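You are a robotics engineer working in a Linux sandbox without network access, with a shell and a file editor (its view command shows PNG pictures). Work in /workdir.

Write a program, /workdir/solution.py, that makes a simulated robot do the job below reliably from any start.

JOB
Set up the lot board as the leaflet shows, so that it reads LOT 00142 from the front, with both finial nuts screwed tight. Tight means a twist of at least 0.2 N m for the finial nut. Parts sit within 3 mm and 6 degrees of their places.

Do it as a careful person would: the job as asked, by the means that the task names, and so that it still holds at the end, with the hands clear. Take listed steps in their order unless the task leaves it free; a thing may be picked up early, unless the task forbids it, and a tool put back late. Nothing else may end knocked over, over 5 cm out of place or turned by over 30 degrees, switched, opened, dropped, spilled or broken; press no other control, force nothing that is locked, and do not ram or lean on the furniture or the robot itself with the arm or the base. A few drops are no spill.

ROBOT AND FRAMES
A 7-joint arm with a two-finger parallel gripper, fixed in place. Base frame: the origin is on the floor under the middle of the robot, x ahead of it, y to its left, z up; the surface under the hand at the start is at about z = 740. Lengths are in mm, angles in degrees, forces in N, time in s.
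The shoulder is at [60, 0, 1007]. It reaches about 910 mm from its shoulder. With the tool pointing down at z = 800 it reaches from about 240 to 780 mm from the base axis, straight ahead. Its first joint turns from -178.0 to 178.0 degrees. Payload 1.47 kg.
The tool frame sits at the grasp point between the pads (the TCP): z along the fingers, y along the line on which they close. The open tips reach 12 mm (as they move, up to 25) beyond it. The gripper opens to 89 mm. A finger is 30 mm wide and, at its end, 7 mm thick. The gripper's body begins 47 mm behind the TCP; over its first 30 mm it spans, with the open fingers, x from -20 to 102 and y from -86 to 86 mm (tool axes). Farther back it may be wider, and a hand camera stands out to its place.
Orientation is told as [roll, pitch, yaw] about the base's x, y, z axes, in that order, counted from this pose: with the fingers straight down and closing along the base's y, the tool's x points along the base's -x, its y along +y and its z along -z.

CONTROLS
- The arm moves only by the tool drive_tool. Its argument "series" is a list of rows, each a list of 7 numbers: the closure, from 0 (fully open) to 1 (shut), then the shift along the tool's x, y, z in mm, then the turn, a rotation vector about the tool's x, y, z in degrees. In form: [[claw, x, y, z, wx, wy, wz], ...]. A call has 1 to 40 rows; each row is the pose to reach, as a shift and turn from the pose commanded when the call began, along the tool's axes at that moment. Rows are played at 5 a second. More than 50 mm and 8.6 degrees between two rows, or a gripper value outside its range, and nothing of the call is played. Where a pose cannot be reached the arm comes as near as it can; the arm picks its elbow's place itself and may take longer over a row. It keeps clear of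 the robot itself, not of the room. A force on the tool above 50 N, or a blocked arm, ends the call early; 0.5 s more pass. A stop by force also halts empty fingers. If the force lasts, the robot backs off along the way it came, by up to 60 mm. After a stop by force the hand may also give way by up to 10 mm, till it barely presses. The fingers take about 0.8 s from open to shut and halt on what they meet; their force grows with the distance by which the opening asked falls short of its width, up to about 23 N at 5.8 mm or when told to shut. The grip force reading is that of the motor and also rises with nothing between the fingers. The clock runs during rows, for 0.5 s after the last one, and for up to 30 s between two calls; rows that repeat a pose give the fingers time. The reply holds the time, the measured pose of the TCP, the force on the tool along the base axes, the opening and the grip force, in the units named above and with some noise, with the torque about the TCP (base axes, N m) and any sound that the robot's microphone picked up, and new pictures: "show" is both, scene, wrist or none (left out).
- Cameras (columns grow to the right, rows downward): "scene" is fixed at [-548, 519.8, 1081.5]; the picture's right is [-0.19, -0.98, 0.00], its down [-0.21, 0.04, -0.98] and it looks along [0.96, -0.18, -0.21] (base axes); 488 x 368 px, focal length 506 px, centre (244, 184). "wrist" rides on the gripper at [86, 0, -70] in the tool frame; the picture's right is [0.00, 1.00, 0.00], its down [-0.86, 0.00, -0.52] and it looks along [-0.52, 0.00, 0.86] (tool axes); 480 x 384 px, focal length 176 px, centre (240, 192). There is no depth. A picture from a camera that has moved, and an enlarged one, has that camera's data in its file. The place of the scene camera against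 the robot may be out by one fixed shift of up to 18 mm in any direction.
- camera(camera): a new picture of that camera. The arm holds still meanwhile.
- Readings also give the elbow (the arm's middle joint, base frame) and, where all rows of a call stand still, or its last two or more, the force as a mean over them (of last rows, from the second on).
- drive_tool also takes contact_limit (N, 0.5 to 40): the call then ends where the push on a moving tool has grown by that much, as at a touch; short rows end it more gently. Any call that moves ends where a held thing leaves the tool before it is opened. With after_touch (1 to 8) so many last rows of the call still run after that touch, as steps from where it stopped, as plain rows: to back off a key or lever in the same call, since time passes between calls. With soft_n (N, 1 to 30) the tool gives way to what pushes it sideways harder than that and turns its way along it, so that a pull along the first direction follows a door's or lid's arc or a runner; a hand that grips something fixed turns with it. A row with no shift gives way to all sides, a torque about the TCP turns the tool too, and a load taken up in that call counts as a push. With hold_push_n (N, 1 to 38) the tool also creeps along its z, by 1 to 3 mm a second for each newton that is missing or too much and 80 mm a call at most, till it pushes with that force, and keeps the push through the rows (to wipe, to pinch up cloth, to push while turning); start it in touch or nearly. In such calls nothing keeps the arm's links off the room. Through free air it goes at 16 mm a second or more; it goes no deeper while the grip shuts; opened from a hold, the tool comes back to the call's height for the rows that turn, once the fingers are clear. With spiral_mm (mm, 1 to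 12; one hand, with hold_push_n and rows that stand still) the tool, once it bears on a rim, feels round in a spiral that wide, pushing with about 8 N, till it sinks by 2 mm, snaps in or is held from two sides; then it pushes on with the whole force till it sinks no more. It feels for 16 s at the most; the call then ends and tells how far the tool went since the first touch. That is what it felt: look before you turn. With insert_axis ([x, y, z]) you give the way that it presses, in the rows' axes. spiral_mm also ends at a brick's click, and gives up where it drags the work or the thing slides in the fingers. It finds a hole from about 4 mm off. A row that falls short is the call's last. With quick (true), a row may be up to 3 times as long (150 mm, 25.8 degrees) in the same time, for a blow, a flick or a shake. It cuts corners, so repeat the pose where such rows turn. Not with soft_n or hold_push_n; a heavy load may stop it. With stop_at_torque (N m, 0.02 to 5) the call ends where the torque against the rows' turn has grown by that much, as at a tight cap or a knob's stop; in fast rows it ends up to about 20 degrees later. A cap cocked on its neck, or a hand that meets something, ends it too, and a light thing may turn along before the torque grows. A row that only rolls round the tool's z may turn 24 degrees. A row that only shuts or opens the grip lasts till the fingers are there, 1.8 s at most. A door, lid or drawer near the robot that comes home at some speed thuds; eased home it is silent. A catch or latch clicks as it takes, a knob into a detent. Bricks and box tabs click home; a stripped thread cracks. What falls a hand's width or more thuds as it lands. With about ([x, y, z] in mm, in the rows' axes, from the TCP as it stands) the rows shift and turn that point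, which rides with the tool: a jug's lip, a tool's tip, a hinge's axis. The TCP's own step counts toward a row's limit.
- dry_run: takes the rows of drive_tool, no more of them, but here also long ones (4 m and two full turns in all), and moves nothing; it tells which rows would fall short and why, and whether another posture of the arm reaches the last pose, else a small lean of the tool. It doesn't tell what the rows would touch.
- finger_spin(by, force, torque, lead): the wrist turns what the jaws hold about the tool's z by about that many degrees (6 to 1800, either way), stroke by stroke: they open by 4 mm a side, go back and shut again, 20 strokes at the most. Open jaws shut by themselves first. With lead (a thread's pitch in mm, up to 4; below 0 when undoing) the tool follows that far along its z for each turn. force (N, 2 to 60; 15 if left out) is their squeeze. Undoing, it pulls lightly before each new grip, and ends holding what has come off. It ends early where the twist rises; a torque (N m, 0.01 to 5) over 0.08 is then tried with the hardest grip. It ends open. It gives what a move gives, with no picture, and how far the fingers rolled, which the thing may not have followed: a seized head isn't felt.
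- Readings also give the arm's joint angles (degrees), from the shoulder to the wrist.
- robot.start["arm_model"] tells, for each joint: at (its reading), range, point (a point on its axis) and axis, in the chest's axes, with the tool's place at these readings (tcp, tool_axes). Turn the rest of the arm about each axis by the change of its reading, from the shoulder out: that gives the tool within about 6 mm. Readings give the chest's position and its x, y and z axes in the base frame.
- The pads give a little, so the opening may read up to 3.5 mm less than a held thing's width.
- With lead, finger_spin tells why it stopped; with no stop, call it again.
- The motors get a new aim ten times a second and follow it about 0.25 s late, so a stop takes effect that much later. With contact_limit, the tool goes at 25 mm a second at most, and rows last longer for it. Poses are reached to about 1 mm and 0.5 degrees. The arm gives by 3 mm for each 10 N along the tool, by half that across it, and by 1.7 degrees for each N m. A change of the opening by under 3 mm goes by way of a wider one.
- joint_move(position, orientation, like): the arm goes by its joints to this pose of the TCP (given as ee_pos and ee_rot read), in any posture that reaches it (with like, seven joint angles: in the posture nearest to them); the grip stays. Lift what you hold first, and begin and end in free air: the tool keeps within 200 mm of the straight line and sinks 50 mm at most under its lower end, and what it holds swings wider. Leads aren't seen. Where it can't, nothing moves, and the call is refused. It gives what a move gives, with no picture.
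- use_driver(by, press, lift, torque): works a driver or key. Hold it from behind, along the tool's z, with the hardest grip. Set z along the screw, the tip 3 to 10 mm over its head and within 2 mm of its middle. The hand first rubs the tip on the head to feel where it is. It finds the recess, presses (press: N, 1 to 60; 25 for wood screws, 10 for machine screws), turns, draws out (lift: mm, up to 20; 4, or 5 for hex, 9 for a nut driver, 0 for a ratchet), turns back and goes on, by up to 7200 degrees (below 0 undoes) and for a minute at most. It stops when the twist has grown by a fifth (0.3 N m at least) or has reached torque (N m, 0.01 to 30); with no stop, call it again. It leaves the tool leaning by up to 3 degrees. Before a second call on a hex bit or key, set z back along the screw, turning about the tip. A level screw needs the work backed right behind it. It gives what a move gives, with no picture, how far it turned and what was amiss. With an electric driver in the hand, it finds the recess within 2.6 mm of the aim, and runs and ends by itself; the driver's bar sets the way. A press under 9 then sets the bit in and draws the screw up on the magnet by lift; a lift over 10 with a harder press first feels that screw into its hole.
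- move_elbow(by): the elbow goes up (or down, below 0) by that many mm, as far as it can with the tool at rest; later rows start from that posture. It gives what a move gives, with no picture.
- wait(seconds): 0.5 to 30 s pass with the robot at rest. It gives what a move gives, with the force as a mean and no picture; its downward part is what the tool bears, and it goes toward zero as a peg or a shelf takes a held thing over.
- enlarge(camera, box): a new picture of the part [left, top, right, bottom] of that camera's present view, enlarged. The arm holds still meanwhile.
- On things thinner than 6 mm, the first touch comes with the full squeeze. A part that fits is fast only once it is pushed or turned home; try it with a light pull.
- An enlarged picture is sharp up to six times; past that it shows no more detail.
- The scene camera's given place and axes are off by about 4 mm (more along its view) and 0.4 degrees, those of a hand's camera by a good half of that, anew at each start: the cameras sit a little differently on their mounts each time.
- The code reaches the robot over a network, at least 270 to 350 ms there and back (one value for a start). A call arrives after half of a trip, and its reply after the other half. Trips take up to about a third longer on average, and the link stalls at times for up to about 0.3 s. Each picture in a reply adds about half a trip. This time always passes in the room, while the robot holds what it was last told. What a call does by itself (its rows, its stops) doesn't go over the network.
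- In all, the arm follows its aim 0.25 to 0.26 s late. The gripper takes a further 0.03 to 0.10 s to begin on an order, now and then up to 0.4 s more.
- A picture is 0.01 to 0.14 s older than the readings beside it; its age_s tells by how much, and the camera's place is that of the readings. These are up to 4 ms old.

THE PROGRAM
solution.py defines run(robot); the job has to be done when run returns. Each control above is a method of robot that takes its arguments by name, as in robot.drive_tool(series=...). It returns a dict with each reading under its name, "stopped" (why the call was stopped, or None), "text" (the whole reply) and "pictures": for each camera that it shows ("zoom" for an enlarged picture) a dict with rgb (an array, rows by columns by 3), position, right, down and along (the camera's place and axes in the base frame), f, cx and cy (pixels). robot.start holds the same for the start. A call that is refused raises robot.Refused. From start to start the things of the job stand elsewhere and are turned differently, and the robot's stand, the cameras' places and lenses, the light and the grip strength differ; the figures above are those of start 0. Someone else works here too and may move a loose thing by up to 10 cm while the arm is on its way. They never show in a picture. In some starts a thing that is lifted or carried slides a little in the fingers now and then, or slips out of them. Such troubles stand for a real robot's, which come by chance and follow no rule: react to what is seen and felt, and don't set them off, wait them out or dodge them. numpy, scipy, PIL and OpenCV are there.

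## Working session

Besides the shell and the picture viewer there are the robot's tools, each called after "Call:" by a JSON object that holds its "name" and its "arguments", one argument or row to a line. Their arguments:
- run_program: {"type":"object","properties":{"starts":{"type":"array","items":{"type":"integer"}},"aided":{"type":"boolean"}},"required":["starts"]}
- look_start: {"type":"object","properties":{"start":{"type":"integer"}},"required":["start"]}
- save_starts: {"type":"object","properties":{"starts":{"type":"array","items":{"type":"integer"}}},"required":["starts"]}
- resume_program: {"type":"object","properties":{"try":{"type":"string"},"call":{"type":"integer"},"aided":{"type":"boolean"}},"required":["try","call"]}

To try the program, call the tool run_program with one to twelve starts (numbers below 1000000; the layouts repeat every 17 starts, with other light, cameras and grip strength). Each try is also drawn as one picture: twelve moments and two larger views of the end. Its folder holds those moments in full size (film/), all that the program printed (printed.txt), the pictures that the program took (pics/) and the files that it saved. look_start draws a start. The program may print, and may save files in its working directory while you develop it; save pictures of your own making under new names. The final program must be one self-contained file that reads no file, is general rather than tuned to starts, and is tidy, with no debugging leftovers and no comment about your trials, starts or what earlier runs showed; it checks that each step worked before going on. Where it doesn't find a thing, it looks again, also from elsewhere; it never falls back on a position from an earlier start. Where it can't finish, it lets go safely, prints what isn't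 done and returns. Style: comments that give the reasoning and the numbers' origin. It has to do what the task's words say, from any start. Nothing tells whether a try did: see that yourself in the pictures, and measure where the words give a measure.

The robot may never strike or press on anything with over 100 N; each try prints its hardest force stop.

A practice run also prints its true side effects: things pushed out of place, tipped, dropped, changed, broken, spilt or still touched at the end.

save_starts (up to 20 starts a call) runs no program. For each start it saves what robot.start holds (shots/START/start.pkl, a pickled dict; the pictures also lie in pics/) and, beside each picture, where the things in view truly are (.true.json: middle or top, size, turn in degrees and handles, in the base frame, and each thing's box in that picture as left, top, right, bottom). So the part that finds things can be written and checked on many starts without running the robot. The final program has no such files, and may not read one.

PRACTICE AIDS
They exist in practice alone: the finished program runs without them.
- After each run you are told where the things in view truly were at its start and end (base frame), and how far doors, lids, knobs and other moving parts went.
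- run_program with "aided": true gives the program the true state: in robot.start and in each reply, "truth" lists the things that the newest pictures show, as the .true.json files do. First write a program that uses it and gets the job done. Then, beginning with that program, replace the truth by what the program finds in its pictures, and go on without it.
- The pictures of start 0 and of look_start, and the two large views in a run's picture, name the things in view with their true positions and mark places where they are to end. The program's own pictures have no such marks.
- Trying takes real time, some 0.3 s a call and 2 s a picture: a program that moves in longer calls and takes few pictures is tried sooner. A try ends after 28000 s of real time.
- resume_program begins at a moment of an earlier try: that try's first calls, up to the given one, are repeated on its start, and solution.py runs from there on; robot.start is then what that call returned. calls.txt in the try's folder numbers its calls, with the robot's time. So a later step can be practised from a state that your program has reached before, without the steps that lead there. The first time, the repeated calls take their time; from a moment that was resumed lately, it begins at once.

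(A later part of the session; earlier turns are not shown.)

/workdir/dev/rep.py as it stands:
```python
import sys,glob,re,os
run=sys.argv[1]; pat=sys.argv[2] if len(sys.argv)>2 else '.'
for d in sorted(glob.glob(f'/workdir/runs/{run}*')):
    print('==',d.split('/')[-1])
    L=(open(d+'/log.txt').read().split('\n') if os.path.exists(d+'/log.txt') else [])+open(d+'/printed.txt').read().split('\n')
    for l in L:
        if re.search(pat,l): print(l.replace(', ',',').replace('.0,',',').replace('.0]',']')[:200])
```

```bash
cd /workdir && wc -l dev/p*.py && cat dev/p2_arm.py
```

```text
  640 dev/p1_see.py
  213 dev/p2_arm.py
  592 dev/p3_job.py
 1445 total

# ---------------------------------------------------------------- the arm
SHOULDER = np.array([60.0, 0.0])
FINGERS_DOWN = np.diag([-1.0, 1.0, -1.0, 1.0])
CAMERA_ON_HAND = np.array([86.0, 0.0, -70.0])
FULL_OPENING = 88.5


class Trouble(Exception):
    """A step has failed in a way that another try may mend."""


class Dropped(Trouble):
    """The thing in the fingers has left them."""


class GiveUp(Exception):
    """The job can't be finished."""


def hand(xyz, yaw, lean=0.0):
    """A tool pose with the fingers down; lean swings their tips towards the camera's side."""
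    return pose(xyz, yaw) @ FINGERS_DOWN @ pose(pitch=lean)


def raised(T, by):
    return shift(z=by) @ T


def at_height(T, z):
    return raised(T, z - T[2, 3])


def polar(T):
    x, y = T[:2, 3] - SHOULDER
    return np.hypot(x, y), np.degrees(np.arctan2(y, x))


def from_polar(radius, bearing, z):
    return np.r_[SHOULDER + radius * pose(yaw=bearing)[:2, 0], z]


def wrist_roll(T):
    """Roughly the last joint's angle at a pose, with the elbow up. It ends at 175 degrees."""
    return wrap(polar(T)[1] - yaw_of(T) - 180)


def stretch(T):
    """The wrist joint's distance from the shoulder, 649 mm at full stretch (from arm_model).

    That joint lies 247 mm behind the TCP and 76 mm off the tool's axis, on the shoulder's side.
    """
    top = apply(T, (0, 0, -247)) - (*SHOULDER, 1007)
    along = top @ T[:3, 2]
    return np.hypot(along, np.sqrt(top @ top - along ** 2) - 76)


def within_reach(T):
    """The pose with its fingers swung outwards as far as is needed to reach it."""
    about = pose(T[:3, 3], polar(T)[1])
    for _ in range(60):
        if stretch(T) < 630:
            break
        T = about @ pose(pitch=-0.5) @ inv(about) @ T
    return T


def hand_hull(opening):
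    """Points on the hand in the tool frame, from the sizes that the task gives."""
    tip, half = tip_reach(opening), opening / 2
    both = np.array([-1, 1])
    return np.vstack([
        lattice([-15, 0, 15], both * (half + 7), [tip, tip - 15]),
        lattice([-17, 0, 17], both * (half + 18), [tip - 30, tip - 50]),
        lattice([-20, 0, 20], np.linspace(-1, 1, 11) * (55 + 0.7 * half), [-47, -77]),
        lattice(np.linspace(20, 102, 8), np.linspace(-24, 24, 5), [-47, -75, -100]),
        lattice([-45, 0, 45], [-45, 0, 45], [-100, -160, -220, -285])])


class Arm:
    """Moves to poses in the base frame, always reckoned from the measured pose."""

    def __init__(self, robot):
        self.robot, self.optics = robot, Optics()
        self.claw = 0.0
        self.load = None        # the Part in the fingers
        self.read(robot.start)

    def read(self, reply):
        self.reply = reply
        roll, pitch, yaw = reply["ee_rot"]
        self.T = pose(reply["ee_pos"], yaw, pitch, roll) @ FINGERS_DOWN
        self.opening = reply["gripper_width"]
        return reply

    def drive(self, poses, **options):
        """Plays the poses as rows; tells whether the call was stopped early."""
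        rows = [[float(self.claw), *map(float, six_of(inv(self.T) @ T))] for T in poses]
        try:
            reply = self.read(self.robot.drive_tool(series=rows, **options))
        except self.robot.Refused as why:
            raise Trouble(f"the arm refused a move: {why}")
        if reply["stopped"] and 'as much as was asked' not in reply["stopped"]:
            note('STOP', reply["stopped"], tell(self.T), self.opening, reply['time_s'])
        if self.load and self.opening < self.load.thickness - 4:     # pads give 3.5 mm at most
            raise Dropped(f"the {self.load.name} slipped out of the fingers")
        return bool(reply["stopped"])

    def follow(self, poses, **options):
        """Plays a path of any length; tells whether it was stopped early."""
        poses = [within_reach(T) for T in poses]
        while poses:
            # A call takes 40 rows, and a rotation vector less than half a turn.
            count = 1
            while (count < min(len(poses), 40)
                   and np.linalg.norm(six_of(inv(self.T) @ poses[count])[3:]) < 160):
                count += 1
            if self.drive(poses[:count], **options):
                return True
            if gap(self.T, poses[count - 1]) > 15:
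                note('SHORT', self.reply['text'], tell(poses[count - 1]), stretch(poses[count - 1]))
                raise Trouble("the arm fell short of a pose")
            poses = poses[count:]
        return False

    def line(self, goal, step=30.0, **options):
        """A straight move in steps of so many mm; tells whether it was stopped early."""
        move = six_of(inv(self.T) @ goal)
        count = int(max(np.linalg.norm(move[:3]) / step, np.linalg.norm(move[3:]) / 6)) + 1
        return self.follow([self.T @ nudge(move * (k + 1) / count) for k in range(count)], **options)

    def free_line(self, goal, step=30.0):
        if self.line(goal, step):
            raise Trouble(f"a move was stopped: {self.reply['stopped']}")

    def settle(self, goal, point=(0, 0, 0), within=0.5):
        """Corrects the joints' play until a point in the tool frame is where it should be."""
        for _ in range(4):
            if (np.linalg.norm((apply(self.T, point) - apply(goal, point))[..., :2], axis=-1).max() < within
                    and gap(self.T, goal) < 1.5):
                break
            self.free_line(goal)

    def swing_path(self, goal, inset=0.0):
        """An arc round the shoulder, eased at both ends, that keeps the wrist within its range.

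        inset draws the middle of the arc towards the shoulder.
        """
        def parts(T):
            return np.array([*polar(T), T[2, 3], wrist_roll(T)])

        def tilt(T):
            return six_of(inv(hand(T[:3, 3], yaw_of(T))) @ T)

        start, end = parts(self.T), parts(goal)
        joint = self.reply["joint angles"][6]
        start[3] = joint + wrap(start[3] - joint)
        change, tilting = end - start, tilt(goal) - tilt(self.T)
        length = np.linalg.norm([abs(change[0]) + 3 * inset, change[2],
                                 np.radians(change[1]) * max(start[0], end[0])])
        turn = np.linalg.norm([change[1] - change[3], *tilting[3:]])
        count = int(1.57 * max(length / 42, turn / 7)) + 1        # easing peaks at pi/2 of the mean
        poses = []
        for t in (1 - np.cos(np.pi * np.arange(1, count + 1) / count)) / 2:
            radius, bearing, z, roll = start + t * change
            poses.append(hand(from_polar(radius - inset * np.sin(np.pi * t), bearing, z),
                              bearing - roll - 180) @ nudge(tilt(self.T) + t * tilting))
        return poses

    def open_to(self, opening):
        claw = np.clip(1 - opening / FULL_OPENING, 0, 1)
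        if claw != self.claw:
            self.claw = claw
            self.drive([self.T] * 4)

    def pixels(self, T, points):
        """Where points would fall in the whole wrist picture from a tool pose, and their depth."""
        local = apply(inv(T @ self.mounting), points)
        depth = np.maximum(local[:, 2:], 30)
        return self.lens[1:] + self.lens[0] * local[:, :2] / depth, depth

    def would_show(self, T, points):
        """The share of the points that the camera would see from a tool pose."""
        inside = (np.abs(self.pixels(T, points)[0] / self.lens[1:] - 1) < 0.92).all(1)
        return np.mean(inside & ~hidden(apply(inv(T), points), hand_boxes(self.opening), CAMERA_ON_HAND))

    def look(self, points=None, margin=15.0):
        """A wrist picture, enlarged to the given points plus a margin in mm."""
        if points is None:
            return self.picture((100, 0, 380, 224))         # all that lies above the fingertips
        pixels, depth = self.pixels(self.T, points)
        pad = self.lens[0] * margin / depth
        size = 2 * self.lens[1:]
        low, high = np.clip((pixels - pad).min(0), 0, size), np.clip((pixels + pad).max(0), 0, size)
        half = size / 2 * np.clip(((high - low) / size).max(), 1 / 6, 1)    # sharp up to six times
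        middle = np.clip((low + high) / 2, half, size - half)
        return self.picture((*(middle - half), *(middle + half)))

    def picture(self, area):
        reply = self.robot.enlarge(camera="wrist", box=[int(round(v)) for v in area])
        picture = reply["pictures"]["zoom"]
        self.truth = reply.get('truth')
        view = View(picture, self.T, self.opening, self.optics)
        DUMP.append(dict(tool=self.T, opening=self.opening, mount=self.optics.mount.copy(), tint=self.optics.tint, truth=self.truth, in_hand=self.load.in_hand if self.load else None, load=self.load.name if self.load else None))
        if self.load:
            view.screens.append((self.T @ self.load.in_hand, self.load.screen))
        return view

    def learn_camera(self):
        picture = self.robot.start["pictures"]["wrist"]
        self.mounting = inv(self.T) @ View(picture, self.T, self.opening, self.optics).given
        self.lens = np.array([picture["f"], picture["cx"], picture["cy"]])
```

```bash
cd /workdir && cat dev/p3_job.py
```

```text
# ---------------------------------------------------------------- the job
DUMP = []
ABOVE = TABLE + 210       # TCP height at which the fingertips clear the finished board by 25 mm
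NUT_GRIP = 27.5           # TCP over the nut's underside
LOOK_LEAN = 18.0          # puts what is right under the camera well above the fingers in its picture


class Part:
    """A loose part: how it looks, how it is gripped, and where it is."""

    def __init__(self, name, shape, screen, thickness, opening, grips, T):
        self.name, self.shape, self.screen = name, shape, screen
        self.thickness, self.opening = thickness, opening
        self.grips = grips          # possible tool poses in the part's own frame
        self.T = T
        self.in_hand = None         # its pose in the tool frame while held
        self.lost = False           # it is no longer at T


def tile_part(digit, T):
    # The fingertips' lowest corner is 18 mm under the top, and so stays 8 mm over the slot's
    # mouth. Leaning along the tile gains reach.
    grips = [hand((0, 0, TILE_H - 18 + 15 * np.sin(np.radians(lean))), yaw, lean) @ shift(z=-tip_reach(TILE_T))
             @ shift(x=8 * np.sin(np.radians(lean))) for lean in (0, 12, 20) for yaw in (0, 180)]
    return Part(f"tile {digit}", TILE, [box(21, 4.5, (-1, 73))], TILE_T, 22, grips, T)


def bar_part(T):
    # Leaning 30 degrees and 20 mm off the middle, the camera keeps one hole in view
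    # while the bar is held. The pads' middle is 18 mm up, their lowest corner 2.
    grips = [pose(yaw=yaw) @ hand((-20, 0, 19), 0, 30) @ shift(z=-15) for yaw in (0, 180)]
    return Part("header bar", BAR, [box(158, 12.5, (-1, 29))], BAR_T, 38, grips, T)


def nut_part(T):
    # The pads take the drum, with their tips 3 mm over its underside.
    grips = [hand((0, 0, NUT_GRIP), yaw) for yaw in range(0, 360, 15)]
    return Part("finial nut", NUT, [box(14, 14, (-1, 35))], NUT_D, 42, grips, T)


def corners(low_high):
    return lattice(*low_high.T)


class Job:
    def __init__(self, robot):
        self.robot, self.arm = robot, Arm(robot)
        self.arm.learn_camera()
        self.frame = self.leaflet = self.bar = None
        self.nuts, self.holders, self.walls = [], [], []
        self.tiles_in, self.bar_on, self.nuts_on = 0, False, 0
        self.holders_lost = False

    # ------------------------------------------------------------ keeping clear
    def obstacles(self, skip=()):
        things = [(shift(*SHOULDER, TABLE), box(70, 70, (0, 330)))]       # the robot's own column
        things += [(T, box(2000, (0, 500), 2000)) for T in self.walls]
        if self.frame is not None and "frame" not in skip:
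            things += [(self.frame, box(165, 48, (0, SLOT_FLOOR))),
                       (self.frame, box(156, 11, (0, POST_TOP + BAR_H * self.bar_on)))]
            things += [(self.frame, box((x - 13, x + 13), 13, (0, STUD_TOP + 21 * self.bar_on)))
                       for x in (-STUD_X, STUD_X)]
        for T, places, tiles in self.holders:
            if not any(gap(T, part.T) < 130 for part in skip if isinstance(part, Part) and part.shape is TILE):
                things.append((T, box(holder_length(places) / 2, 25, (0, HOLDER_TOP))))
                things += [(T, tile_box(x, HOLDER_FLOOR)) for _, x in tiles]
        things += [(part.T, part.screen[0]) for part in [self.bar, *self.nuts]
                   if part and part not in skip and part is not self.arm.load]
        if self.leaflet is not None:
            things.append((self.leaflet @ pose(roll=-SHEET_LEAN), box(SHEET_W / 2, (0, 90), (0, SHEET_H))))
        return things

    def clearance(self, points, skip=()):
        least = 100.0
        for T, (low, high) in self.obstacles(skip):
            local = apply(inv(T), points)
            least = min(least, np.linalg.norm(local - np.clip(local, low, high), axis=1).min())
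        return least

    def strain(self, T, opening, skip=(), wanted=30):
        """How bad a hand pose is: near to other things, or near to an end of the arm's range."""
        room = self.clearance(apply(T, hand_hull(opening)), skip)
        roll, far = abs(wrist_roll(T)), stretch(at_height(T, max(T[2, 3], ABOVE - 40)))
        return (max(0, wanted - room) ** 2 / 3 + max(0, roll - 140) ** 2 / 6 + roll / 90
                + max(0, far - 612, 270 - stretch(T)) ** 2 / 10)

    def safe_height(self, T):
        """The TCP height at which hand and load clear everything that stands on the table."""
        load = self.arm.load
        if not load:
            return ABOVE
        lowest = apply(T @ load.in_hand, corners(load.screen[0]))[:, 2].min()
        return max(ABOVE, T[2, 3] - lowest + TABLE + STUD_TOP + 21 * self.bar_on + 15)

    def travel(self, goal):
        """Up, round, and to the goal or the safe height over it, whichever is higher."""
        arm = self.arm
        if arm.T[2, 3] < self.safe_height(arm.T) - 5:
            arm.free_line(at_height(arm.T, self.safe_height(arm.T)))
        goal = at_height(goal, max(goal[2, 3], self.safe_height(goal)))
        hull = hand_hull(arm.opening)
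        if arm.load:
            hull = np.vstack([hull, apply(arm.load.in_hand, np.linspace(*arm.load.screen[0], 20)),
                              apply(arm.load.in_hand, corners(arm.load.screen[0]))])
        paths = [arm.swing_path(goal, inset) for inset in (0, 50, 100, 150)]
        rooms = [np.array([self.clearance(apply(T, hull), ["frame"]) for T in path]) for path in paths]
        best = np.argmin([np.mean(np.maximum(0, 40 - room) ** 2) + k for k, room in enumerate(rooms)])
        if best or rooms[best].min() < 20: note('rooms', best, np.array([r.min() for r in rooms]))
        if rooms[best].min() < 3:
            raise Trouble("there is no clear way for the hand")
        if arm.follow(paths[best]):
            raise Trouble(f"a move was stopped: {arm.reply['stopped']}")

    def look_down(self, spots, points=None, yaw=None, height=303.0, lean=LOOK_LEAN):
        """Brings the camera over one of the spots, in the easiest pose that shows the points."""
        arm, points = self.arm, spots if points is None else points

        def cost(T):
            turn = wrist_roll(T) - wrist_roll(arm.T) if yaw is None else 6 * wrap(yaw_of(T) - yaw)
            return (self.strain(T, arm.opening, ["frame"], 55) + 40 * (1 - arm.would_show(T, points))
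                    + abs(turn) / 30)

        self.travel(min((hand((*spot[:2], TABLE + height), (yaw or 0) + turn, lean) @ shift(*-CAMERA_ON_HAND)
                         for spot in spots for turn in range(0, 360, 15)), key=cost))

    # ------------------------------------------------------------ finding things
    def survey_view(self, bearing, radius=300.0, z=1170.0):
        """A picture outwards over the table. At this radius the hand stays near the robot."""
        options = [hand(from_polar(r, bearing, z), bearing + 180, 26) for r in radius - np.arange(0, 100, 20)]
        self.travel(min(options, key=lambda T: self.strain(T, FULL_OPENING, wanted=40) - polar(T)[0] / 20))
        return self.arm.look()

    def stand_up(self):
        """Goes up, in, and into the elbow-up posture that wrist_roll assumes."""
        arm = self.arm
        bearing = polar(arm.T)[1]
        place = from_polar(300, bearing, 1170)
        arm.free_line(at_height(arm.T, 1170))
        arm.free_line(shift(*(place - arm.T[:3, 3])) @ arm.T)
        try:
            arm.read(self.robot.joint_move(position=place.tolist(), orientation=[0, 0, wrap(bearing + 180)],
                                           like=[bearing, -30, 0, 110, 0, 90, 0]))
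        except self.robot.Refused as why:
            raise GiveUp(f"the arm can't reach its working posture: {why}")

    def sweep(self):
        """Looks round until the frame shows; returns the views by their bearing."""
        optics, first = self.arm.optics, polar(self.arm.T)[1]
        views, bearing = {}, first
        for _ in range(8):
            view = views[bearing] = self.survey_view(bearing)
            optics.tint = table_tint(np.vstack([v.colour[::4, ::4].reshape(-1, 3) for v in views.values()]))
            self.frame = find_frame(Plan([view], from_polar(450, bearing, 0), 400), frame_shape())
            if self.frame is not None:
                return views
            # Go on at the side that shows more dark wood, but in the end try both.
            ends = min(views), max(views)
            wood = [share([views[end]], lattice([0], [0], [0]) + [
                from_polar(r, end + side * a, TABLE) for r in range(280, 700, 10) for a in range(0, 40)],
                "dark wood") for end, side in zip(ends, (-1, 1))]
            right = (wood[0] > wood[1] and ends[0] > first - 80) or ends[1] > first + 80
            bearing = ends[0] - 30 if right else ends[1] + 30
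        raise GiveUp("the lot board frame isn't to be seen")

    def survey(self):
        """Finds all the things. Where one is missing, looks further round and from elsewhere."""
        self.stand_up()
        seen = self.sweep()
        middle = polar(self.frame)[1]
        views = [view for bearing, view in seen.items() if abs(bearing - middle) < 65]
        ring = apply(self.frame, lattice(np.arange(-200, 201, 5), [-90, -70, 70, 90], [0]))
        colours = np.vstack([view.sample(view.project(ring[view.shows(ring)])[0][None])[0]
                             for view in views if view.shows(ring).any()])
        self.arm.optics.tint = table_tint(colours)
        for offsets, radius, z in (((-35, 0, 35), 300, 1170), ((-55, -18, 18, 55), 340, 1200)):
            wanted = [middle + d for d in offsets
                      if radius != 300 or min(abs(middle + d - b) for b in seen) > 10]
            views += [self.survey_view(b, radius, z)
                      for b in sorted(wanted, reverse=polar(self.arm.T)[1] > middle)]
            plan = Plan(views, from_polar(400, middle, 0), 560)
            plan.take(self.frame, 165, 48)
            self.leaflet = find_leaflet(plan)
            if self.leaflet is not None:
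                plan.take(self.leaflet, SHEET_W / 2 + 5, (5, 200))
                for view in views:
                    view.screens.append((self.leaflet @ pose(roll=-SHEET_LEAN) @ shift(z=-5),
                                         [box(SHEET_W / 2 + 12, (0, 1), (0, SHEET_H + 20))]))
            bar, nuts, self.holders = find_bar(plan), find_nuts(plan), find_holders(plan)
            self.bar = None if bar is None else bar_part(bar)
            self.nuts = [nut_part(T) for T in nuts]
            ends = [apply(T, lattice([-1, 1], [0], [0]) * holder_length(n) / 2) for T, n, _ in self.holders]
            self.walls = find_walls(plan, np.vstack([apply(self.frame, corners(box(165, 48, 0))), *ends]))
            if self.bar and len(self.nuts) == 2 and len(self.holders) == 2 and self.leaflet is not None:
                break
        note('survey', len(views), 'frame', tell(self.frame), 'bar', tell(bar), 'nuts', *[tell(T) for T in nuts], 'leaflet', tell(self.leaflet))
        note('walls', *[(round(yaw_of(w), 1), round(-inv(w)[1, 3])) for w in self.walls])
        for T, p, tiles in self.holders: note(' holder', tell(T), p, [(d, int(x)) for d, x in tiles])

    def plan_round(self, T, turn):
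        """Fresh pictures of the place round a thing, from a side that changes with each turn."""
        self.arm.open_to(FULL_OPENING) if not self.arm.load else None
        bearing = polar(T)[1]
        offsets, radius, z = (((-12, 12), 320, 1170), ((-30, 0, 30), 340, 1200), ((-45, -15, 15, 45), 290, 1130))[turn]
        plan = Plan([self.survey_view(bearing + d, radius, z) for d in offsets], T[:2, 3], 330 + 100 * turn)
        if self.leaflet is not None:
            plan.take(self.leaflet, SHEET_W / 2 + 5, (5, 400))
        return plan

    def search(self, name, T, finder):
        """Looks for a thing that isn't where it was, up to three times."""
        for turn in range(3):
            found = finder(self.plan_round(T, turn))
            if found is not None:
                note('found again', name)
                return found
        raise GiveUp(f"the {name} isn't to be seen")

    def board(self):
        return frame_shape(self.tiles_in, self.bar_on)

    def calibrate(self):
        """Sees the frame from both ends, two heights and two leans, which gives the camera's error too."""
        optics, views = self.arm.optics, []
        for turn, x, height, lean in ((0, -70, 290, 0), (0, 70, 390, 32), (180, 70, 390, 0), (180, -70, 310, 32)):
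            self.look_down(apply(self.frame, [(x, 0, 0)]), None, yaw_of(self.frame) + turn, height, lean)
            views.append(self.arm.look(apply(self.frame, corners(box(165, 48, (0, 70)))), 15))
            views.append(self.arm.look(apply(self.frame, corners(box((x - 35, x + 35), 45, (20, 72)))), 10))
        results = []
        for y in (0, -5, 5, -10, 10):
            optics.mount = np.zeros(6)
            T, support = fit(views, self.board(), self.frame @ shift(y=y), reaches=(8, 5, 4, 3, 2, 1.5, 1),
                             calibrate=True)
            note('calibrate', y, tell(T), support, optics.mount, front_brass(views, T))
            # The task puts the error at a few mm and tenths of a degree.
            if support > 0.6 and front_brass(views, T) > 0.6 and np.abs(optics.mount[3:]).max() < 0.8:
                self.frame = T
                return
        optics.mount = np.zeros(6)
        self.find_frame_again()
        raise Trouble("the frame wasn't where it had been seen")

    def find_frame_again(self):
        self.frame = self.search("frame", self.frame, lambda plan: find_frame(plan, self.board()))

    def check_frame(self, area, slack=0.0):
        """Measures the frame from where the hand is; tells whether it is still about there.

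        A pose that is known better than this look can tell is kept, up to a slack in mm.
        """
        views = [self.arm.look(apply(self.frame, corners(part)), 8) for part in (box(165, 48, (0, 90)), area)]
        T, support = fit(views, self.board(), self.frame, reaches=(3, 2, 1.5, 1))
        if support < 0.65:
            T, support = fit_near(views, self.board(), self.frame, ON_TABLE, (6, 4, 2, 1.5, 1), (-6, 0, 6), (-6, 0, 6))
        note('  frame', tell(T), support, six_of(inv(self.frame) @ T)[[0, 1, 5]])
        if support > 0.5 and gap(T, self.frame) + 2.5 * abs(wrap(yaw_of(T) - yaw_of(self.frame))) > slack:
            self.frame = T
        return support > 0.5

    def sight_stud(self, x, yaw):
        """A stud's top, seen from straight above, where an error in height does no harm.

        The hand is turned as it will be for placing, so the camera's errors cancel.
        """
        for _ in range(2):
            top = self.frame @ shift(x, 0, STUD_TOP)
            self.look_down([top[:3, 3]], None, yaw)
            view = self.arm.look([top[:3, 3]], 15)
            T, support = fit_near([view], STUD, top, UPRIGHT, (2, 1.5, 1, 0.7), (-2, 0, 2), (-2, 0, 2))
< truncated lines 270-296 >
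...OLDER_FLOOR), part.T) > 25]
            views[0].screens.append((T, holder_shape(places).boxes + others))
        return views

    def lose(self, part, why):
        part.lost = True
        self.holders_lost |= part.shape is TILE
        raise Trouble(f"the {part.name} {why}")

    def measure(self, part):
        """Fits the part, from a place that is good to some 10 mm, in pictures from above."""
        views = self.views_of(part)
        T, support = fit_near(views, part.shape, part.T, ON_TABLE if part.shape is BAR else UPRIGHT,
                              (5, 3, 2, 1), (0, -7, 7), (0, -5, 5))
        material, points = {TILE: (part.name[-1], lattice(np.arange(-17, 18, 2), [-1, 1], [TILE_H])),
                            BAR: ("dark wood", lattice(np.arange(-130, 131, 4), [-8, 8], [BAR_H])),
                            NUT: ("brass", lattice([-6, 0, 6], [-6, 0, 6], [25]))}[part.shape]
        colour = share(views, apply(T, points), material)
        note('  measure', part.name, tell(T), support, colour, six_of(inv(part.T) @ T)[[0, 1, 5]], 'true', true_off(self.arm, T, part))
        if support < 0.55 or colour < 0.3:
            self.lose(part, "isn't where it was")
        part.T = T

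    def pick(self, part, grip):
        arm = self.arm
        self.look_down([part.T[:3, 3]], apply(part.T, corners(part.screen[0])), yaw_of(part.T @ grip))
        self.measure(part)
        goal = part.T @ grip
        arm.open_to(part.opening)
        self.travel(goal)
        # A last look with the fingertips just over the part, in case it has been moved.
        if arm.line(raised(goal, 40), 10, contact_limit=5):
            self.lose(part, "has something in the way over it")
        T, support = fit(self.views_of(part), part.shape, part.T, UPRIGHT, (3, 2, 1))
        note('  last look', support, six_of(inv(part.T) @ T)[:2], (inv(arm.T) @ T - inv(arm.T) @ part.T)[:2, 3])
        if support < 0.45 or gap(T, part.T) > 2.5:
            self.lose(part, "has moved")
        arm.settle(raised(goal, 38), within=1.0)
        if arm.line(goal, 5, contact_limit=4):
            self.lose(part, "was in the fingers' way")
        arm.settle(goal)
        arm.open_to(0)
        note('  gripped', arm.opening, six_of(inv(goal) @ arm.T))
        if abs(arm.opening - part.thickness + 1) > 3:
            arm.open_to(part.opening)
            self.lose(part, "wasn't between the fingers")
        # The pads centre and square the part across themselves; the rest stays as it stood.
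        off = six_of(inv(arm.T) @ goal) * [1, 0, 1, 0, 1, 0]
        part.in_hand, part.grip, arm.load = nudge(off) @ inv(grip), grip, part
        arm.free_line(raised(arm.T, 30), 6)

    def measure_held(self):
        """Finds how far the part has slid down in the fingers."""
        arm, part = self.arm, self.arm.load
        T = arm.T @ part.in_hand
        if part.shape is BAR:
            views = [arm.picture((120, 0, 360, 192)), arm.picture((200, 0, 280, 64))]
        else:
            views = [arm.look(apply(T, corners(part.screen[0]) - [0, 0, 6]), 12)]
        for view in views:
            view.screens.pop()
        slid, support = fit_near(views, part.shape, T, SLIDING, (3, 2, 1), zs=(0, -4, -8, -12, -16))
        T2, support2 = fit(views, part.shape, slid, IN_FINGERS, (3, 2, 1))
        note('  held', part.name, six_of(inv(T) @ slid)[2], support, 'full', six_of(inv(T) @ T2)[[0, 1, 2, 4]], support2, arm.opening, 'true', true_off(arm, T, part))
        if support > 0.5 and gap(slid, T) > 2.5:
            part.in_hand = inv(arm.T) @ slid

    def carry(self, spot, area, slack=0.0):
        """Carries the load over its spot on the frame, measuring frame and load on the way."""
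        arm = self.arm
        # The bar would hide the frame, so it first stops a little short of it.
        near = np.sign(apply(inv(self.frame), (*SHOULDER, 0))[1])
        aside = shift(y=45 * near if arm.load.shape is BAR else 0)
        self.travel(self.frame @ aside @ spot @ inv(arm.load.in_hand))
        if not self.check_frame(area, slack):
            self.find_frame_again()
            raise Trouble("the frame wasn't where it had been seen")
        self.measure_held()
        self.travel(self.frame @ spot @ inv(arm.load.in_hand))

    def height_over(self, place):
        return (self.arm.T @ self.arm.load.in_hand)[2, 3] - place[2, 3]

    def lower(self, place, top, keys):
        """Lowers the load onto its place, which it first meets at the height top.

        keys are the points of the load that must be in line. Returns the height left.
        """
        arm = self.arm
        goal = place @ inv(arm.load.in_hand)
        if not arm.line(raised(goal, top + 8), 10, contact_limit=5):
            arm.settle(raised(goal, top + 5), apply(arm.load.in_hand, keys), 0.4)
            note('  aim', (apply(arm.T @ arm.load.in_hand, keys) - apply(place, keys))[:, :2])
            # Slowly, and giving way sideways, so that the chamfers can lead it in.
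            arm.line(raised(goal, -6), 2, contact_limit=8, soft_n=2)
        note('  lowered', self.height_over(place), (apply(arm.T @ arm.load.in_hand, keys) - apply(place, keys))[:, :2], arm.reply['wrist_force'], arm.reply['ft_torque'])
        return self.height_over(place)

    def release(self, opening):
        self.arm.load = None
        self.arm.open_to(opening)
        self.arm.free_line(raised(self.arm.T, 40), 10)

    def seated(self, shape, place, points):
        """How far a part that has been let go stands above its place; NaN if it doesn't show."""
        view = self.arm.look(apply(place, points), 12)
        view.screens.append((self.frame, self.board().boxes))
        T, support = fit_near([view], shape, place, SLIDING, (3, 2, 1), zs=(0, 4, 8))
        note('  seated', T[2, 3] - place[2, 3], support)
        return T[2, 3] - place[2, 3] if support > 0.4 else np.nan

    # ------------------------------------------------------------ tiles
    def find_tile(self, digit):
        """Looks at the holders from the side until one shows the digit's tile and its face."""
        if self.holders_lost:
            self.find_holders_again()
        order = sorted(range(len(self.holders)), key=lambda k: digit not in dict(self.holders[k][2]))
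        for k in order:
            T, places, tiles = self.holders[k]
            near = np.sign(apply(inv(T), (*SHOULDER, 0))[1])
            for side in (130 * near, 90 * near, -90 * near):
                self.look_down(apply(T, lattice([-40, 0, 40], [side], [0])),
                               apply(T, lattice(np.linspace(-0.5, 0.5, 9) * holder_length(places), [0], [0, 78])))
                view = self.arm.look(apply(T, corners(box(holder_length(places) / 2, 25, (0, 78)))), 12)
                T, support, tiles = fit_holder([view], T, places, [x for _, x in tiles])
                note(' holder', tell(T), support, [(d, int(x)) for d, x in tiles])
                if support < 0.4:
                    self.holders_lost = True
                    raise Trouble("a tile holder isn't where it was")
                self.holders[k] = T, places, tiles
                if digit not in dict(tiles):
                    break
                facing = tile_facing(view, T @ shift(dict(tiles)[digit], 0, HOLDER_FLOOR))
                if facing is not None:
                    return tile_part(digit, facing)
        self.holders_lost = True
        raise Trouble(f"no tile {digit} shows in the holders")

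    def find_holders_again(self):
        for k, (T, places, _) in enumerate(self.holders):
            def finder(plan):
                plan.take(self.frame, 165, 48)
                return next((h for h in find_holders(plan) if h[1] == places), None)
            self.holders[k] = self.search("tile holder", T, finder)
        self.holders_lost = False

    def set_tile(self, slot):
        arm, x = self.arm, slot_x(slot)
        spot, depth = shift(x, 0, SLOT_FLOOR), SLOT_MOUTH - SLOT_FLOOR
        if not arm.load:
            arm.open_to(FULL_OPENING)
            tile = self.find_tile(NUMBER[slot])
            self.pick(tile, self.choose_grip(tile, self.frame @ spot))
            for T, _, tiles in self.holders:
                tiles[:] = [(d, x) for d, x in tiles if gap(T @ shift(x, 0, HOLDER_FLOOR), tile.T) > 25]
        self.carry(spot, box((x - 60, x + 60), 48, (15, 72)))
        # The mouth leaves 2.5 mm each way; along the slot the tile's place in the pads is least sure.
        for along in (0, 2, -2, 4, -4):
            place = self.frame @ shift(along) @ spot
            if self.lower(place, depth, [(-20, 0, 0), (20, 0, 0)]) < depth / 2:
                break
            arm.free_line(raised(arm.T, 15), 10)
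        else:
            raise Trouble(f"the {arm.load.name} doesn't go into its slot")
        self.release(18)
        self.seated(TILE, self.frame @ spot, corners(box(20, 3, (45, 72))))
        self.tiles_in += 1

    # ------------------------------------------------------------ header bar
    def plan_without_board(self, plan):
        plan.take(self.frame, 165, 48)
        for T, places, _ in self.holders:
            plan.take(T, holder_length(places) / 2, 25)
        return plan

    def fetch_bar(self, spot):
        self.arm.open_to(FULL_OPENING)
        if self.bar.lost:
            self.bar = bar_part(self.search("header bar", self.bar.T, lambda plan: find_bar(self.plan_without_board(plan))))
        bar = self.bar
        for side in sorted((-120, 120), key=lambda y: abs(polar(bar.T @ shift(y=y))[0] - 400)):
            self.look_down(apply(bar.T, [(0, side, 0)]), apply(bar.T, lattice(np.arange(-160, 161, 40), [0], [14])))
            self.measure(bar)
            facing = bar_facing(self.arm.look(apply(bar.T, corners(box(78, 11, (0, 28)))), 5), bar.T)
            if facing is not None:
                break
        else:
            raise Trouble("the header bar's LOT plate doesn't show")
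        bar.T = facing
        grip = self.choose_grip(bar, self.frame @ spot)
        left, right = (self.sight_stud(x, yaw_of(self.frame @ grip)) for x in (-STUD_X, STUD_X))
        self.frame = pose((*(left + right)[:2] / 2, TABLE), np.degrees(np.arctan2(*(right - left)[1::-1])))
        self.pick(bar, grip)

    def set_bar(self):
        arm, spot = self.arm, shift(z=POST_TOP)
        if not arm.load:
            self.fetch_bar(spot)
        self.carry(spot, box(70, 48, (15, 72)), 2.5)
        if self.lower(self.frame @ spot, STUD_TOP - POST_TOP, [(-STUD_X, 0, 0), (STUD_X, 0, 0)]) > 12:
            arm.free_line(raised(arm.T, 45), 5)
            raise Trouble("the header bar doesn't go over the studs")
        self.release(38)
        self.seated(BAR, self.frame @ spot, corners(box(156, 11, (0, 28))))
        self.bar, self.bar_on = None, True

    # ------------------------------------------------------------ nuts
    def find_nuts_again(self, nut):
        def finder(plan):
            found = find_nuts(self.plan_without_board(plan))
            others = [other.T for other in self.nuts if other is not nut]
            found = [T for T in found if all(gap(T, other) > 20 for other in others)]
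            return min(found, key=lambda T: gap(T, nut.T), default=None)
        nut.T, nut.lost = self.search("finial nut", nut.T, finder), False

    def set_nut(self, x):
        # The nut is round, so the hand may arrive at any yaw: along the bar, camera inwards.
        arm, turn = self.arm, 180 * (x < 0)
        spot = pose((x, 0, POST_TOP + BAR_H), turn)
        if not arm.load:
            arm.open_to(FULL_OPENING)
            nut = min(self.nuts, key=lambda part: gap(part.T, self.frame @ spot))
            if nut.lost:
                self.find_nuts_again(nut)
            stud = self.sight_stud(x, yaw_of(self.frame) + turn)
            self.frame = shift(*stud - apply(self.frame, (x, 0, STUD_TOP))) @ self.frame
            nut.T = nut.T @ pose(yaw=yaw_of(self.choose_grip(nut)))
            self.pick(nut, nut.grips[0])
        nut = arm.load
        self.carry(spot, box((x - 50, x + 50), 50, (0, POST_TOP)), 3.0)
        place = self.frame @ spot
        # The nut drops 5.7 mm over the stud's tip before the thread begins.
        top = STUD_TOP - POST_TOP - BAR_H
        if self.lower(place, top, [(0, 0, 0)]) > top - 4:
            arm.drive([arm.T] * 3, hold_push_n=8, spiral_mm=3)
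            note('  spiral', self.height_over(place), arm.reply['wrist_force'], arm.reply['stopped'])
            if self.height_over(place) > top - 4:
                arm.free_line(raised(arm.T, 15), 5)
                raise Trouble("the finial nut doesn't go over its stud")
            arm.drive([arm.T] * 6, soft_n=1)
            note('  eased', self.height_over(place), arm.reply['wrist_force'])
        arm.load = None
        self.nuts.remove(nut)
        for _ in range(5):
            reply = arm.read(self.robot.finger_spin(by=1800, force=15, torque=0.3, lead=1.25))
            note('  spin', [l for l in reply['text'].split('\n') if ':' not in l[:16] or 'stop' in l], tell(arm.T))
            if "twist" in reply["text"]:
                break
        arm.claw = 1 - arm.opening / FULL_OPENING
        self.release(45)
        self.seated(NUT, place, corners(nut.screen[0]))
        self.nuts_on += 1

    # ------------------------------------------------------------ the whole
    def persist(self, step, *args):
        """Does a step, with more tries after a trouble."""
        for _ in range(5):
            try:
                return step(*args)
            except Trouble as why:
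                print(f"Trying again: {why}.")
                note('TROUBLE', why, tell(self.arm.T), self.arm.reply['time_s'])
                if isinstance(why, Dropped):
                    self.arm.load = None
                    raise GiveUp("dropped")
        raise GiveUp("a step has failed five times")


def true_off(arm, T, part):
    if not arm.truth:
        return None
    h = {TILE: 36, BAR: 14, NUT: 17}[part.shape]
    t = min((t for t in arm.truth if part.name.split()[0] in t['name'] and 'holder' not in t['name']), key=lambda t: np.linalg.norm(apply(inv(T), t['centre']) - [0, 0, h]), default=None)
    return None if t is None else np.r_[apply(inv(T), t['centre']) - [0, 0, h], wrap(t['yaw'] - yaw_of(T))]


def run(robot):
    job = Job(robot)
    try:
        job.survey()
        job.persist(job.calibrate)
        for slot in range(5):
            job.persist(job.set_tile, slot)
        job.persist(job.set_bar)
        for x in (-STUD_X, STUD_X):
            job.persist(job.set_nut, x)
        job.survey_view(polar(job.frame)[1])
    except (Trouble, GiveUp) as why:
        print("NOT DONE:", why)
        if not job.arm.load:
            job.arm.open_to(FULL_OPENING)
            job.survey_view(polar(job.arm.T)[1])
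            job.survey_view(polar(job.frame)[1])
    finally:
        import pickle
        pickle.dump(DUMP, open('dump.pkl', 'wb'))
        open('log.txt', 'w').write('\n'.join(LOG))
```

```bash
cd /workdir && sed -n 266,300p dev/p3_job.py; python3 dev/rep.py 016_start45 'spin|seated|spiral|eased|lowered|aim|TROUB|STOP|held finial' | cut -c1-330
```

```text
            top = self.frame @ shift(x, 0, STUD_TOP)
            self.look_down([top[:3, 3]], None, yaw)
            view = self.arm.look([top[:3, 3]], 15)
            T, support = fit_near([view], STUD, top, UPRIGHT, (2, 1.5, 1, 0.7), (-2, 0, 2), (-2, 0, 2))
            brass = share([view], apply(T, lattice([-1, 1], [-1, 1], [0])), "brass")
            note('  stud', six_of(inv(top) @ T)[:2], support, brass)
            if support > 0.7 and brass > 0.3:
                return T[:3, 3]
            if not self.check_frame(box((x - 50, x + 50), 50, (0, POST_TOP))):
                self.find_frame_again()
        raise Trouble("a stud can't be made out")

    # ------------------------------------------------------------ picking and placing
    def choose_grip(self, part, place=None):
        def cost(grip):
            total = self.strain(part.T @ grip, part.opening, [part])
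            if place is not None:
                total += self.strain(place @ grip, part.opening, [part, "frame"])
            return total + 20 * (1 + grip[2, 2])         # upright fingers, other things being equal
        grip = min(part.grips, key=cost)
        note('  grip', part.name, np.array([cost(g) for g in part.grips[:6]]), cost(grip), 'roll', wrist_roll(part.T @ grip), None if place is None else wrist_roll(place @ grip))
        return grip

    def views_of(self, part):
        views = [self.arm.look(apply(part.T, corners(part.screen[0])), 15)]
        if part.shape is BAR:
            holes = apply(part.T, lattice([-STUD_X, STUD_X], [0], [BAR_H]))
            views += [self.arm.look([hole], 26) for hole in holes[views[0].shows(holes)]]
        if part.shape is TILE:
            T, places, tiles = min(self.holders, key=lambda holder: gap(holder[0], part.T))
            others = [tile_box(x, HOLDER_FLOOR) for _, x in tiles if gap(T @ shift(x, 0, HOLDER_FLOOR), part.T) > 25]
            views[0].screens.append((T, holder_shape(places).boxes + others))
        return views

    def lose(self, part, why):
== 016_start45
  aim [[0.11,0.14],[0.03,0.08]]
  lowered -0.3 [[0.41,0.17],[0.29,0.07]] [0.3,0.5,0.4] [-0.02,0.01,0]
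  seated 0.86 0.75
  aim [[-0.07,0.31],[0.01,0.38]]
  lowered -0.1 [[0.23,0.63],[0.25,0.64]] [-0.5,0.2,0] [-0.02,-0.05,-0.01]
  seated 0.72 1.0
  aim [[-0.28,0.06],[-0.37,-0.01]]
  lowered 0.1 [[0.59,0.35],[0.55,0.32]] [0.4,-0.1,0.7] [-0.02,0,0.01]
  seated 0.54 1.0
  aim [[-0.74,0.4],[-0.88,0.28]]
  lowered -0.1 [[0.69,-0.02],[0.83,0.09]] [-0.7,-0.7,0.6] [0,0.03,-0.01]
  seated 1.31 1.0
  aim [[0.48,0.15],[0.39,0.08]]
  lowered 0.0 [[0.46,0.6],[0.42,0.57]] [-1.9,1.1,1.3] [-0.02,0.02,-0.01]
  seated 0.37 0.91
  aim [[-0.16,0.27],[-0.31,0.14]]
  lowered 0.3 [[0.35,-0.57],[0.38,-0.54]] [-0.2,-0.8,-0.9] [0.07,0.02,-0.06]
  seated 0.73 0.65
  held finial nut -0.54 0.92 full [-0.18,0.76,-0.4,0.15] 1.0 24.9 true [-0.56,0.47,-0.7,-164.5]
  aim [[0.05,0.21]]
  lowered 7.5 [[0.05,0.41]] [0.4,-0.2,-0.1] [0.01,0.02,-0.01]
  spin [] [280.6,571.5,893.9,-89.5]
  spin ['stopped: the twist at the wrist rose to the torque asked for'] [280.7,571.7,891.1,-71.4]
  seated 4.55 0.98
  held finial nut -0.55 0.96 full [0.2,-0.65,-1.13,0.94] 0.99 25.8 true [-0.89,-0.65,0,-3.8]
  aim [[-0.17,-0.33]]
  lowered 7.7 [[0.62,-0.09]] [0.7,0.3,0.2] [-0.02,0,0.01]
  spin [] [458.9,352.8,896.9,28.99]
  spin [] [458.7,352.3,895.5,28.39]
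  spin ['stopped: the twist at the wrist rose to the torque asked for'] [458.9,352.4,895.8,-178.9]
  seated 1.83 0.95
```

```bash
cd /workdir && python3 dev/rep.py 016_start48 'SHORT|TROUB|STOP|header|stud|lowered|aim|frame' | cut -c1-900 | tail -60
```

```text
== 016_start48
survey 4 frame [411.54,431.83,740,-51.81] bar [348.56,319.12,740,128.09] nuts [148.53,518.21,740,-0] [475.53,137.21,740,-0] leaflet [508.53,470.21,740,-45]
  frame [407.45,432.83,740,-51.94] 0.82 [0.63,0.11,-0.07]
  aim [[-0.54,-0.74],[-0.62,-0.81]]
  lowered 0.3 [[0.45,0.2],[0.58,0.3]] [0.4,-1.3,-0.3] [-0.01,0.04,0.03]
  frame [407.12,432.77,740,-51.9] 0.88 [-0.15,-0.29,0.03]
  aim [[-0.87,0.41],[-0.81,0.46]]
  lowered 0.3 [[0.45,0.75],[0.45,0.75]] [0.3,-0.9,0.5] [-0.02,0,0]
  frame [407.34,432.83,740,-51.89] 0.8 [0.09,0.21,0.01]
  aim [[1.03,-0.33],[1.03,-0.34]]
  lowered 0.0 [[1.28,0.77],[1.27,0.77]] [-0.3,-0.2,1.3] [0.01,0.02,0]
  frame [407.11,432.82,740,-51.86] 0.88 [-0.14,-0.19,0.03]
  aim [[1.13,0.64],[1.19,0.68]]
  lowered 0.11 [[0.11,0.66],[-0.18,0.44]] [-1.2,1.6,1.1] [0.03,0.03,0.01]
  frame [406.6,433.23,740,-51.83] 0.89 [-0.63,-0.15,0.03]
  aim [[0.01,-0.97],[-0.08,-1.05]]
  lowered -0.3 [[0.6,-0.09],[0.51,-0.17]] [0.9,-0.4,0.5] [-0.02,-0.06,0.05]
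  measure header bar [346.26,322.59,740,128.58] 0.75 0.85 [4.15,-0.33,0.5] true [-0.92,-0.21,0,0.42]
  grip header bar [4.61,4.68] 4.61 roll 98.19 -75.58
  stud [0.08,0.59] 1.0 1.0
  stud [-0.15,0.04] 1.0 1.0
  measure header bar [346.13,322.49,740,128.74] 0.75 0.71 [0,0.16,0.16] true [-0.92,-0.37,0,0.26]
  frame [406.47,433.85,740,-51.85] 0.81 [-0.53,-0.04,0.09]
  held header bar 2.64 0.83 full [-3.89,-0.86,-0.51,-0.58] 0.98 22.0 true [-0.78,0.08,-0.08,-0.05]
  aim [[-0.41,0.27],[-0.84,-0.07]]
  lowered 43.52 [[-0.13,0.47],[-0.37,0.28]] [0.2,-0.3,0.6] [0.02,0.01,-0.04]
TROUBLE the header bar doesn't go over the studs [398.7,444.6,957.8,-51.9] 435.1
  frame [406.62,433.89,740,-51.76] 0.78 [-0.47,0.12,0.18]
  held header bar -0.27 0.75 full [-5,-0.43,-5.63,-0.01] 0.97 22.0 true [-0.49,0.64,-2.42,-0.1]
  aim [[0.25,0.49],[0.99,1.08]]
  lowered 43.42 [[0.04,0.95],[0.97,1.69]] [-0.7,-0.8,-0.1] [-0.01,-0.01,0.02]
TROUBLE the header bar doesn't go over the studs [399.2,445,955.6,-51.7] 450.3
  frame [406.47,433.8,740,-51.86] 0.79 [-0.49,-0.06,0.08]
  held header bar 0.27 0.8 full [-4.38,-0.56,-3.3,-0.58] 0.99 22.0 true [-1.51,0.24,-3.03,-0.25]
  aim [[0.34,-0.19],[0.1,-0.37]]
  lowered 2.62 [[0.59,-0.77],[0.75,-0.65]] [-0.9,-1.2,-0.1] [0.08,0.01,0.03]
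SHORT time_s: 477.5
TROUBLE the arm fell short of a pose [340.5,519.8,950.2,-139.78] 477.5
SHORT time_s: 478.7
TROUBLE the arm fell short of a pose [340.9,519.3,950.9,-140.52] 478.7
SHORT time_s: 480.3
TROUBLE the arm fell short of a pose [341,519.2,951.8,-141.49] 480.3
SHORT time_s: 481.6
TROUBLE the arm fell short of a pose [342,518.5,952.9,-142.29] 481.6
SHORT time_s: 482.9
TROUBLE the arm fell short of a pose [342,518.6,953,-142.79] 482.9
Trying again: the header bar doesn't go over the studs.
Trying again: the header bar doesn't go over the studs.
```

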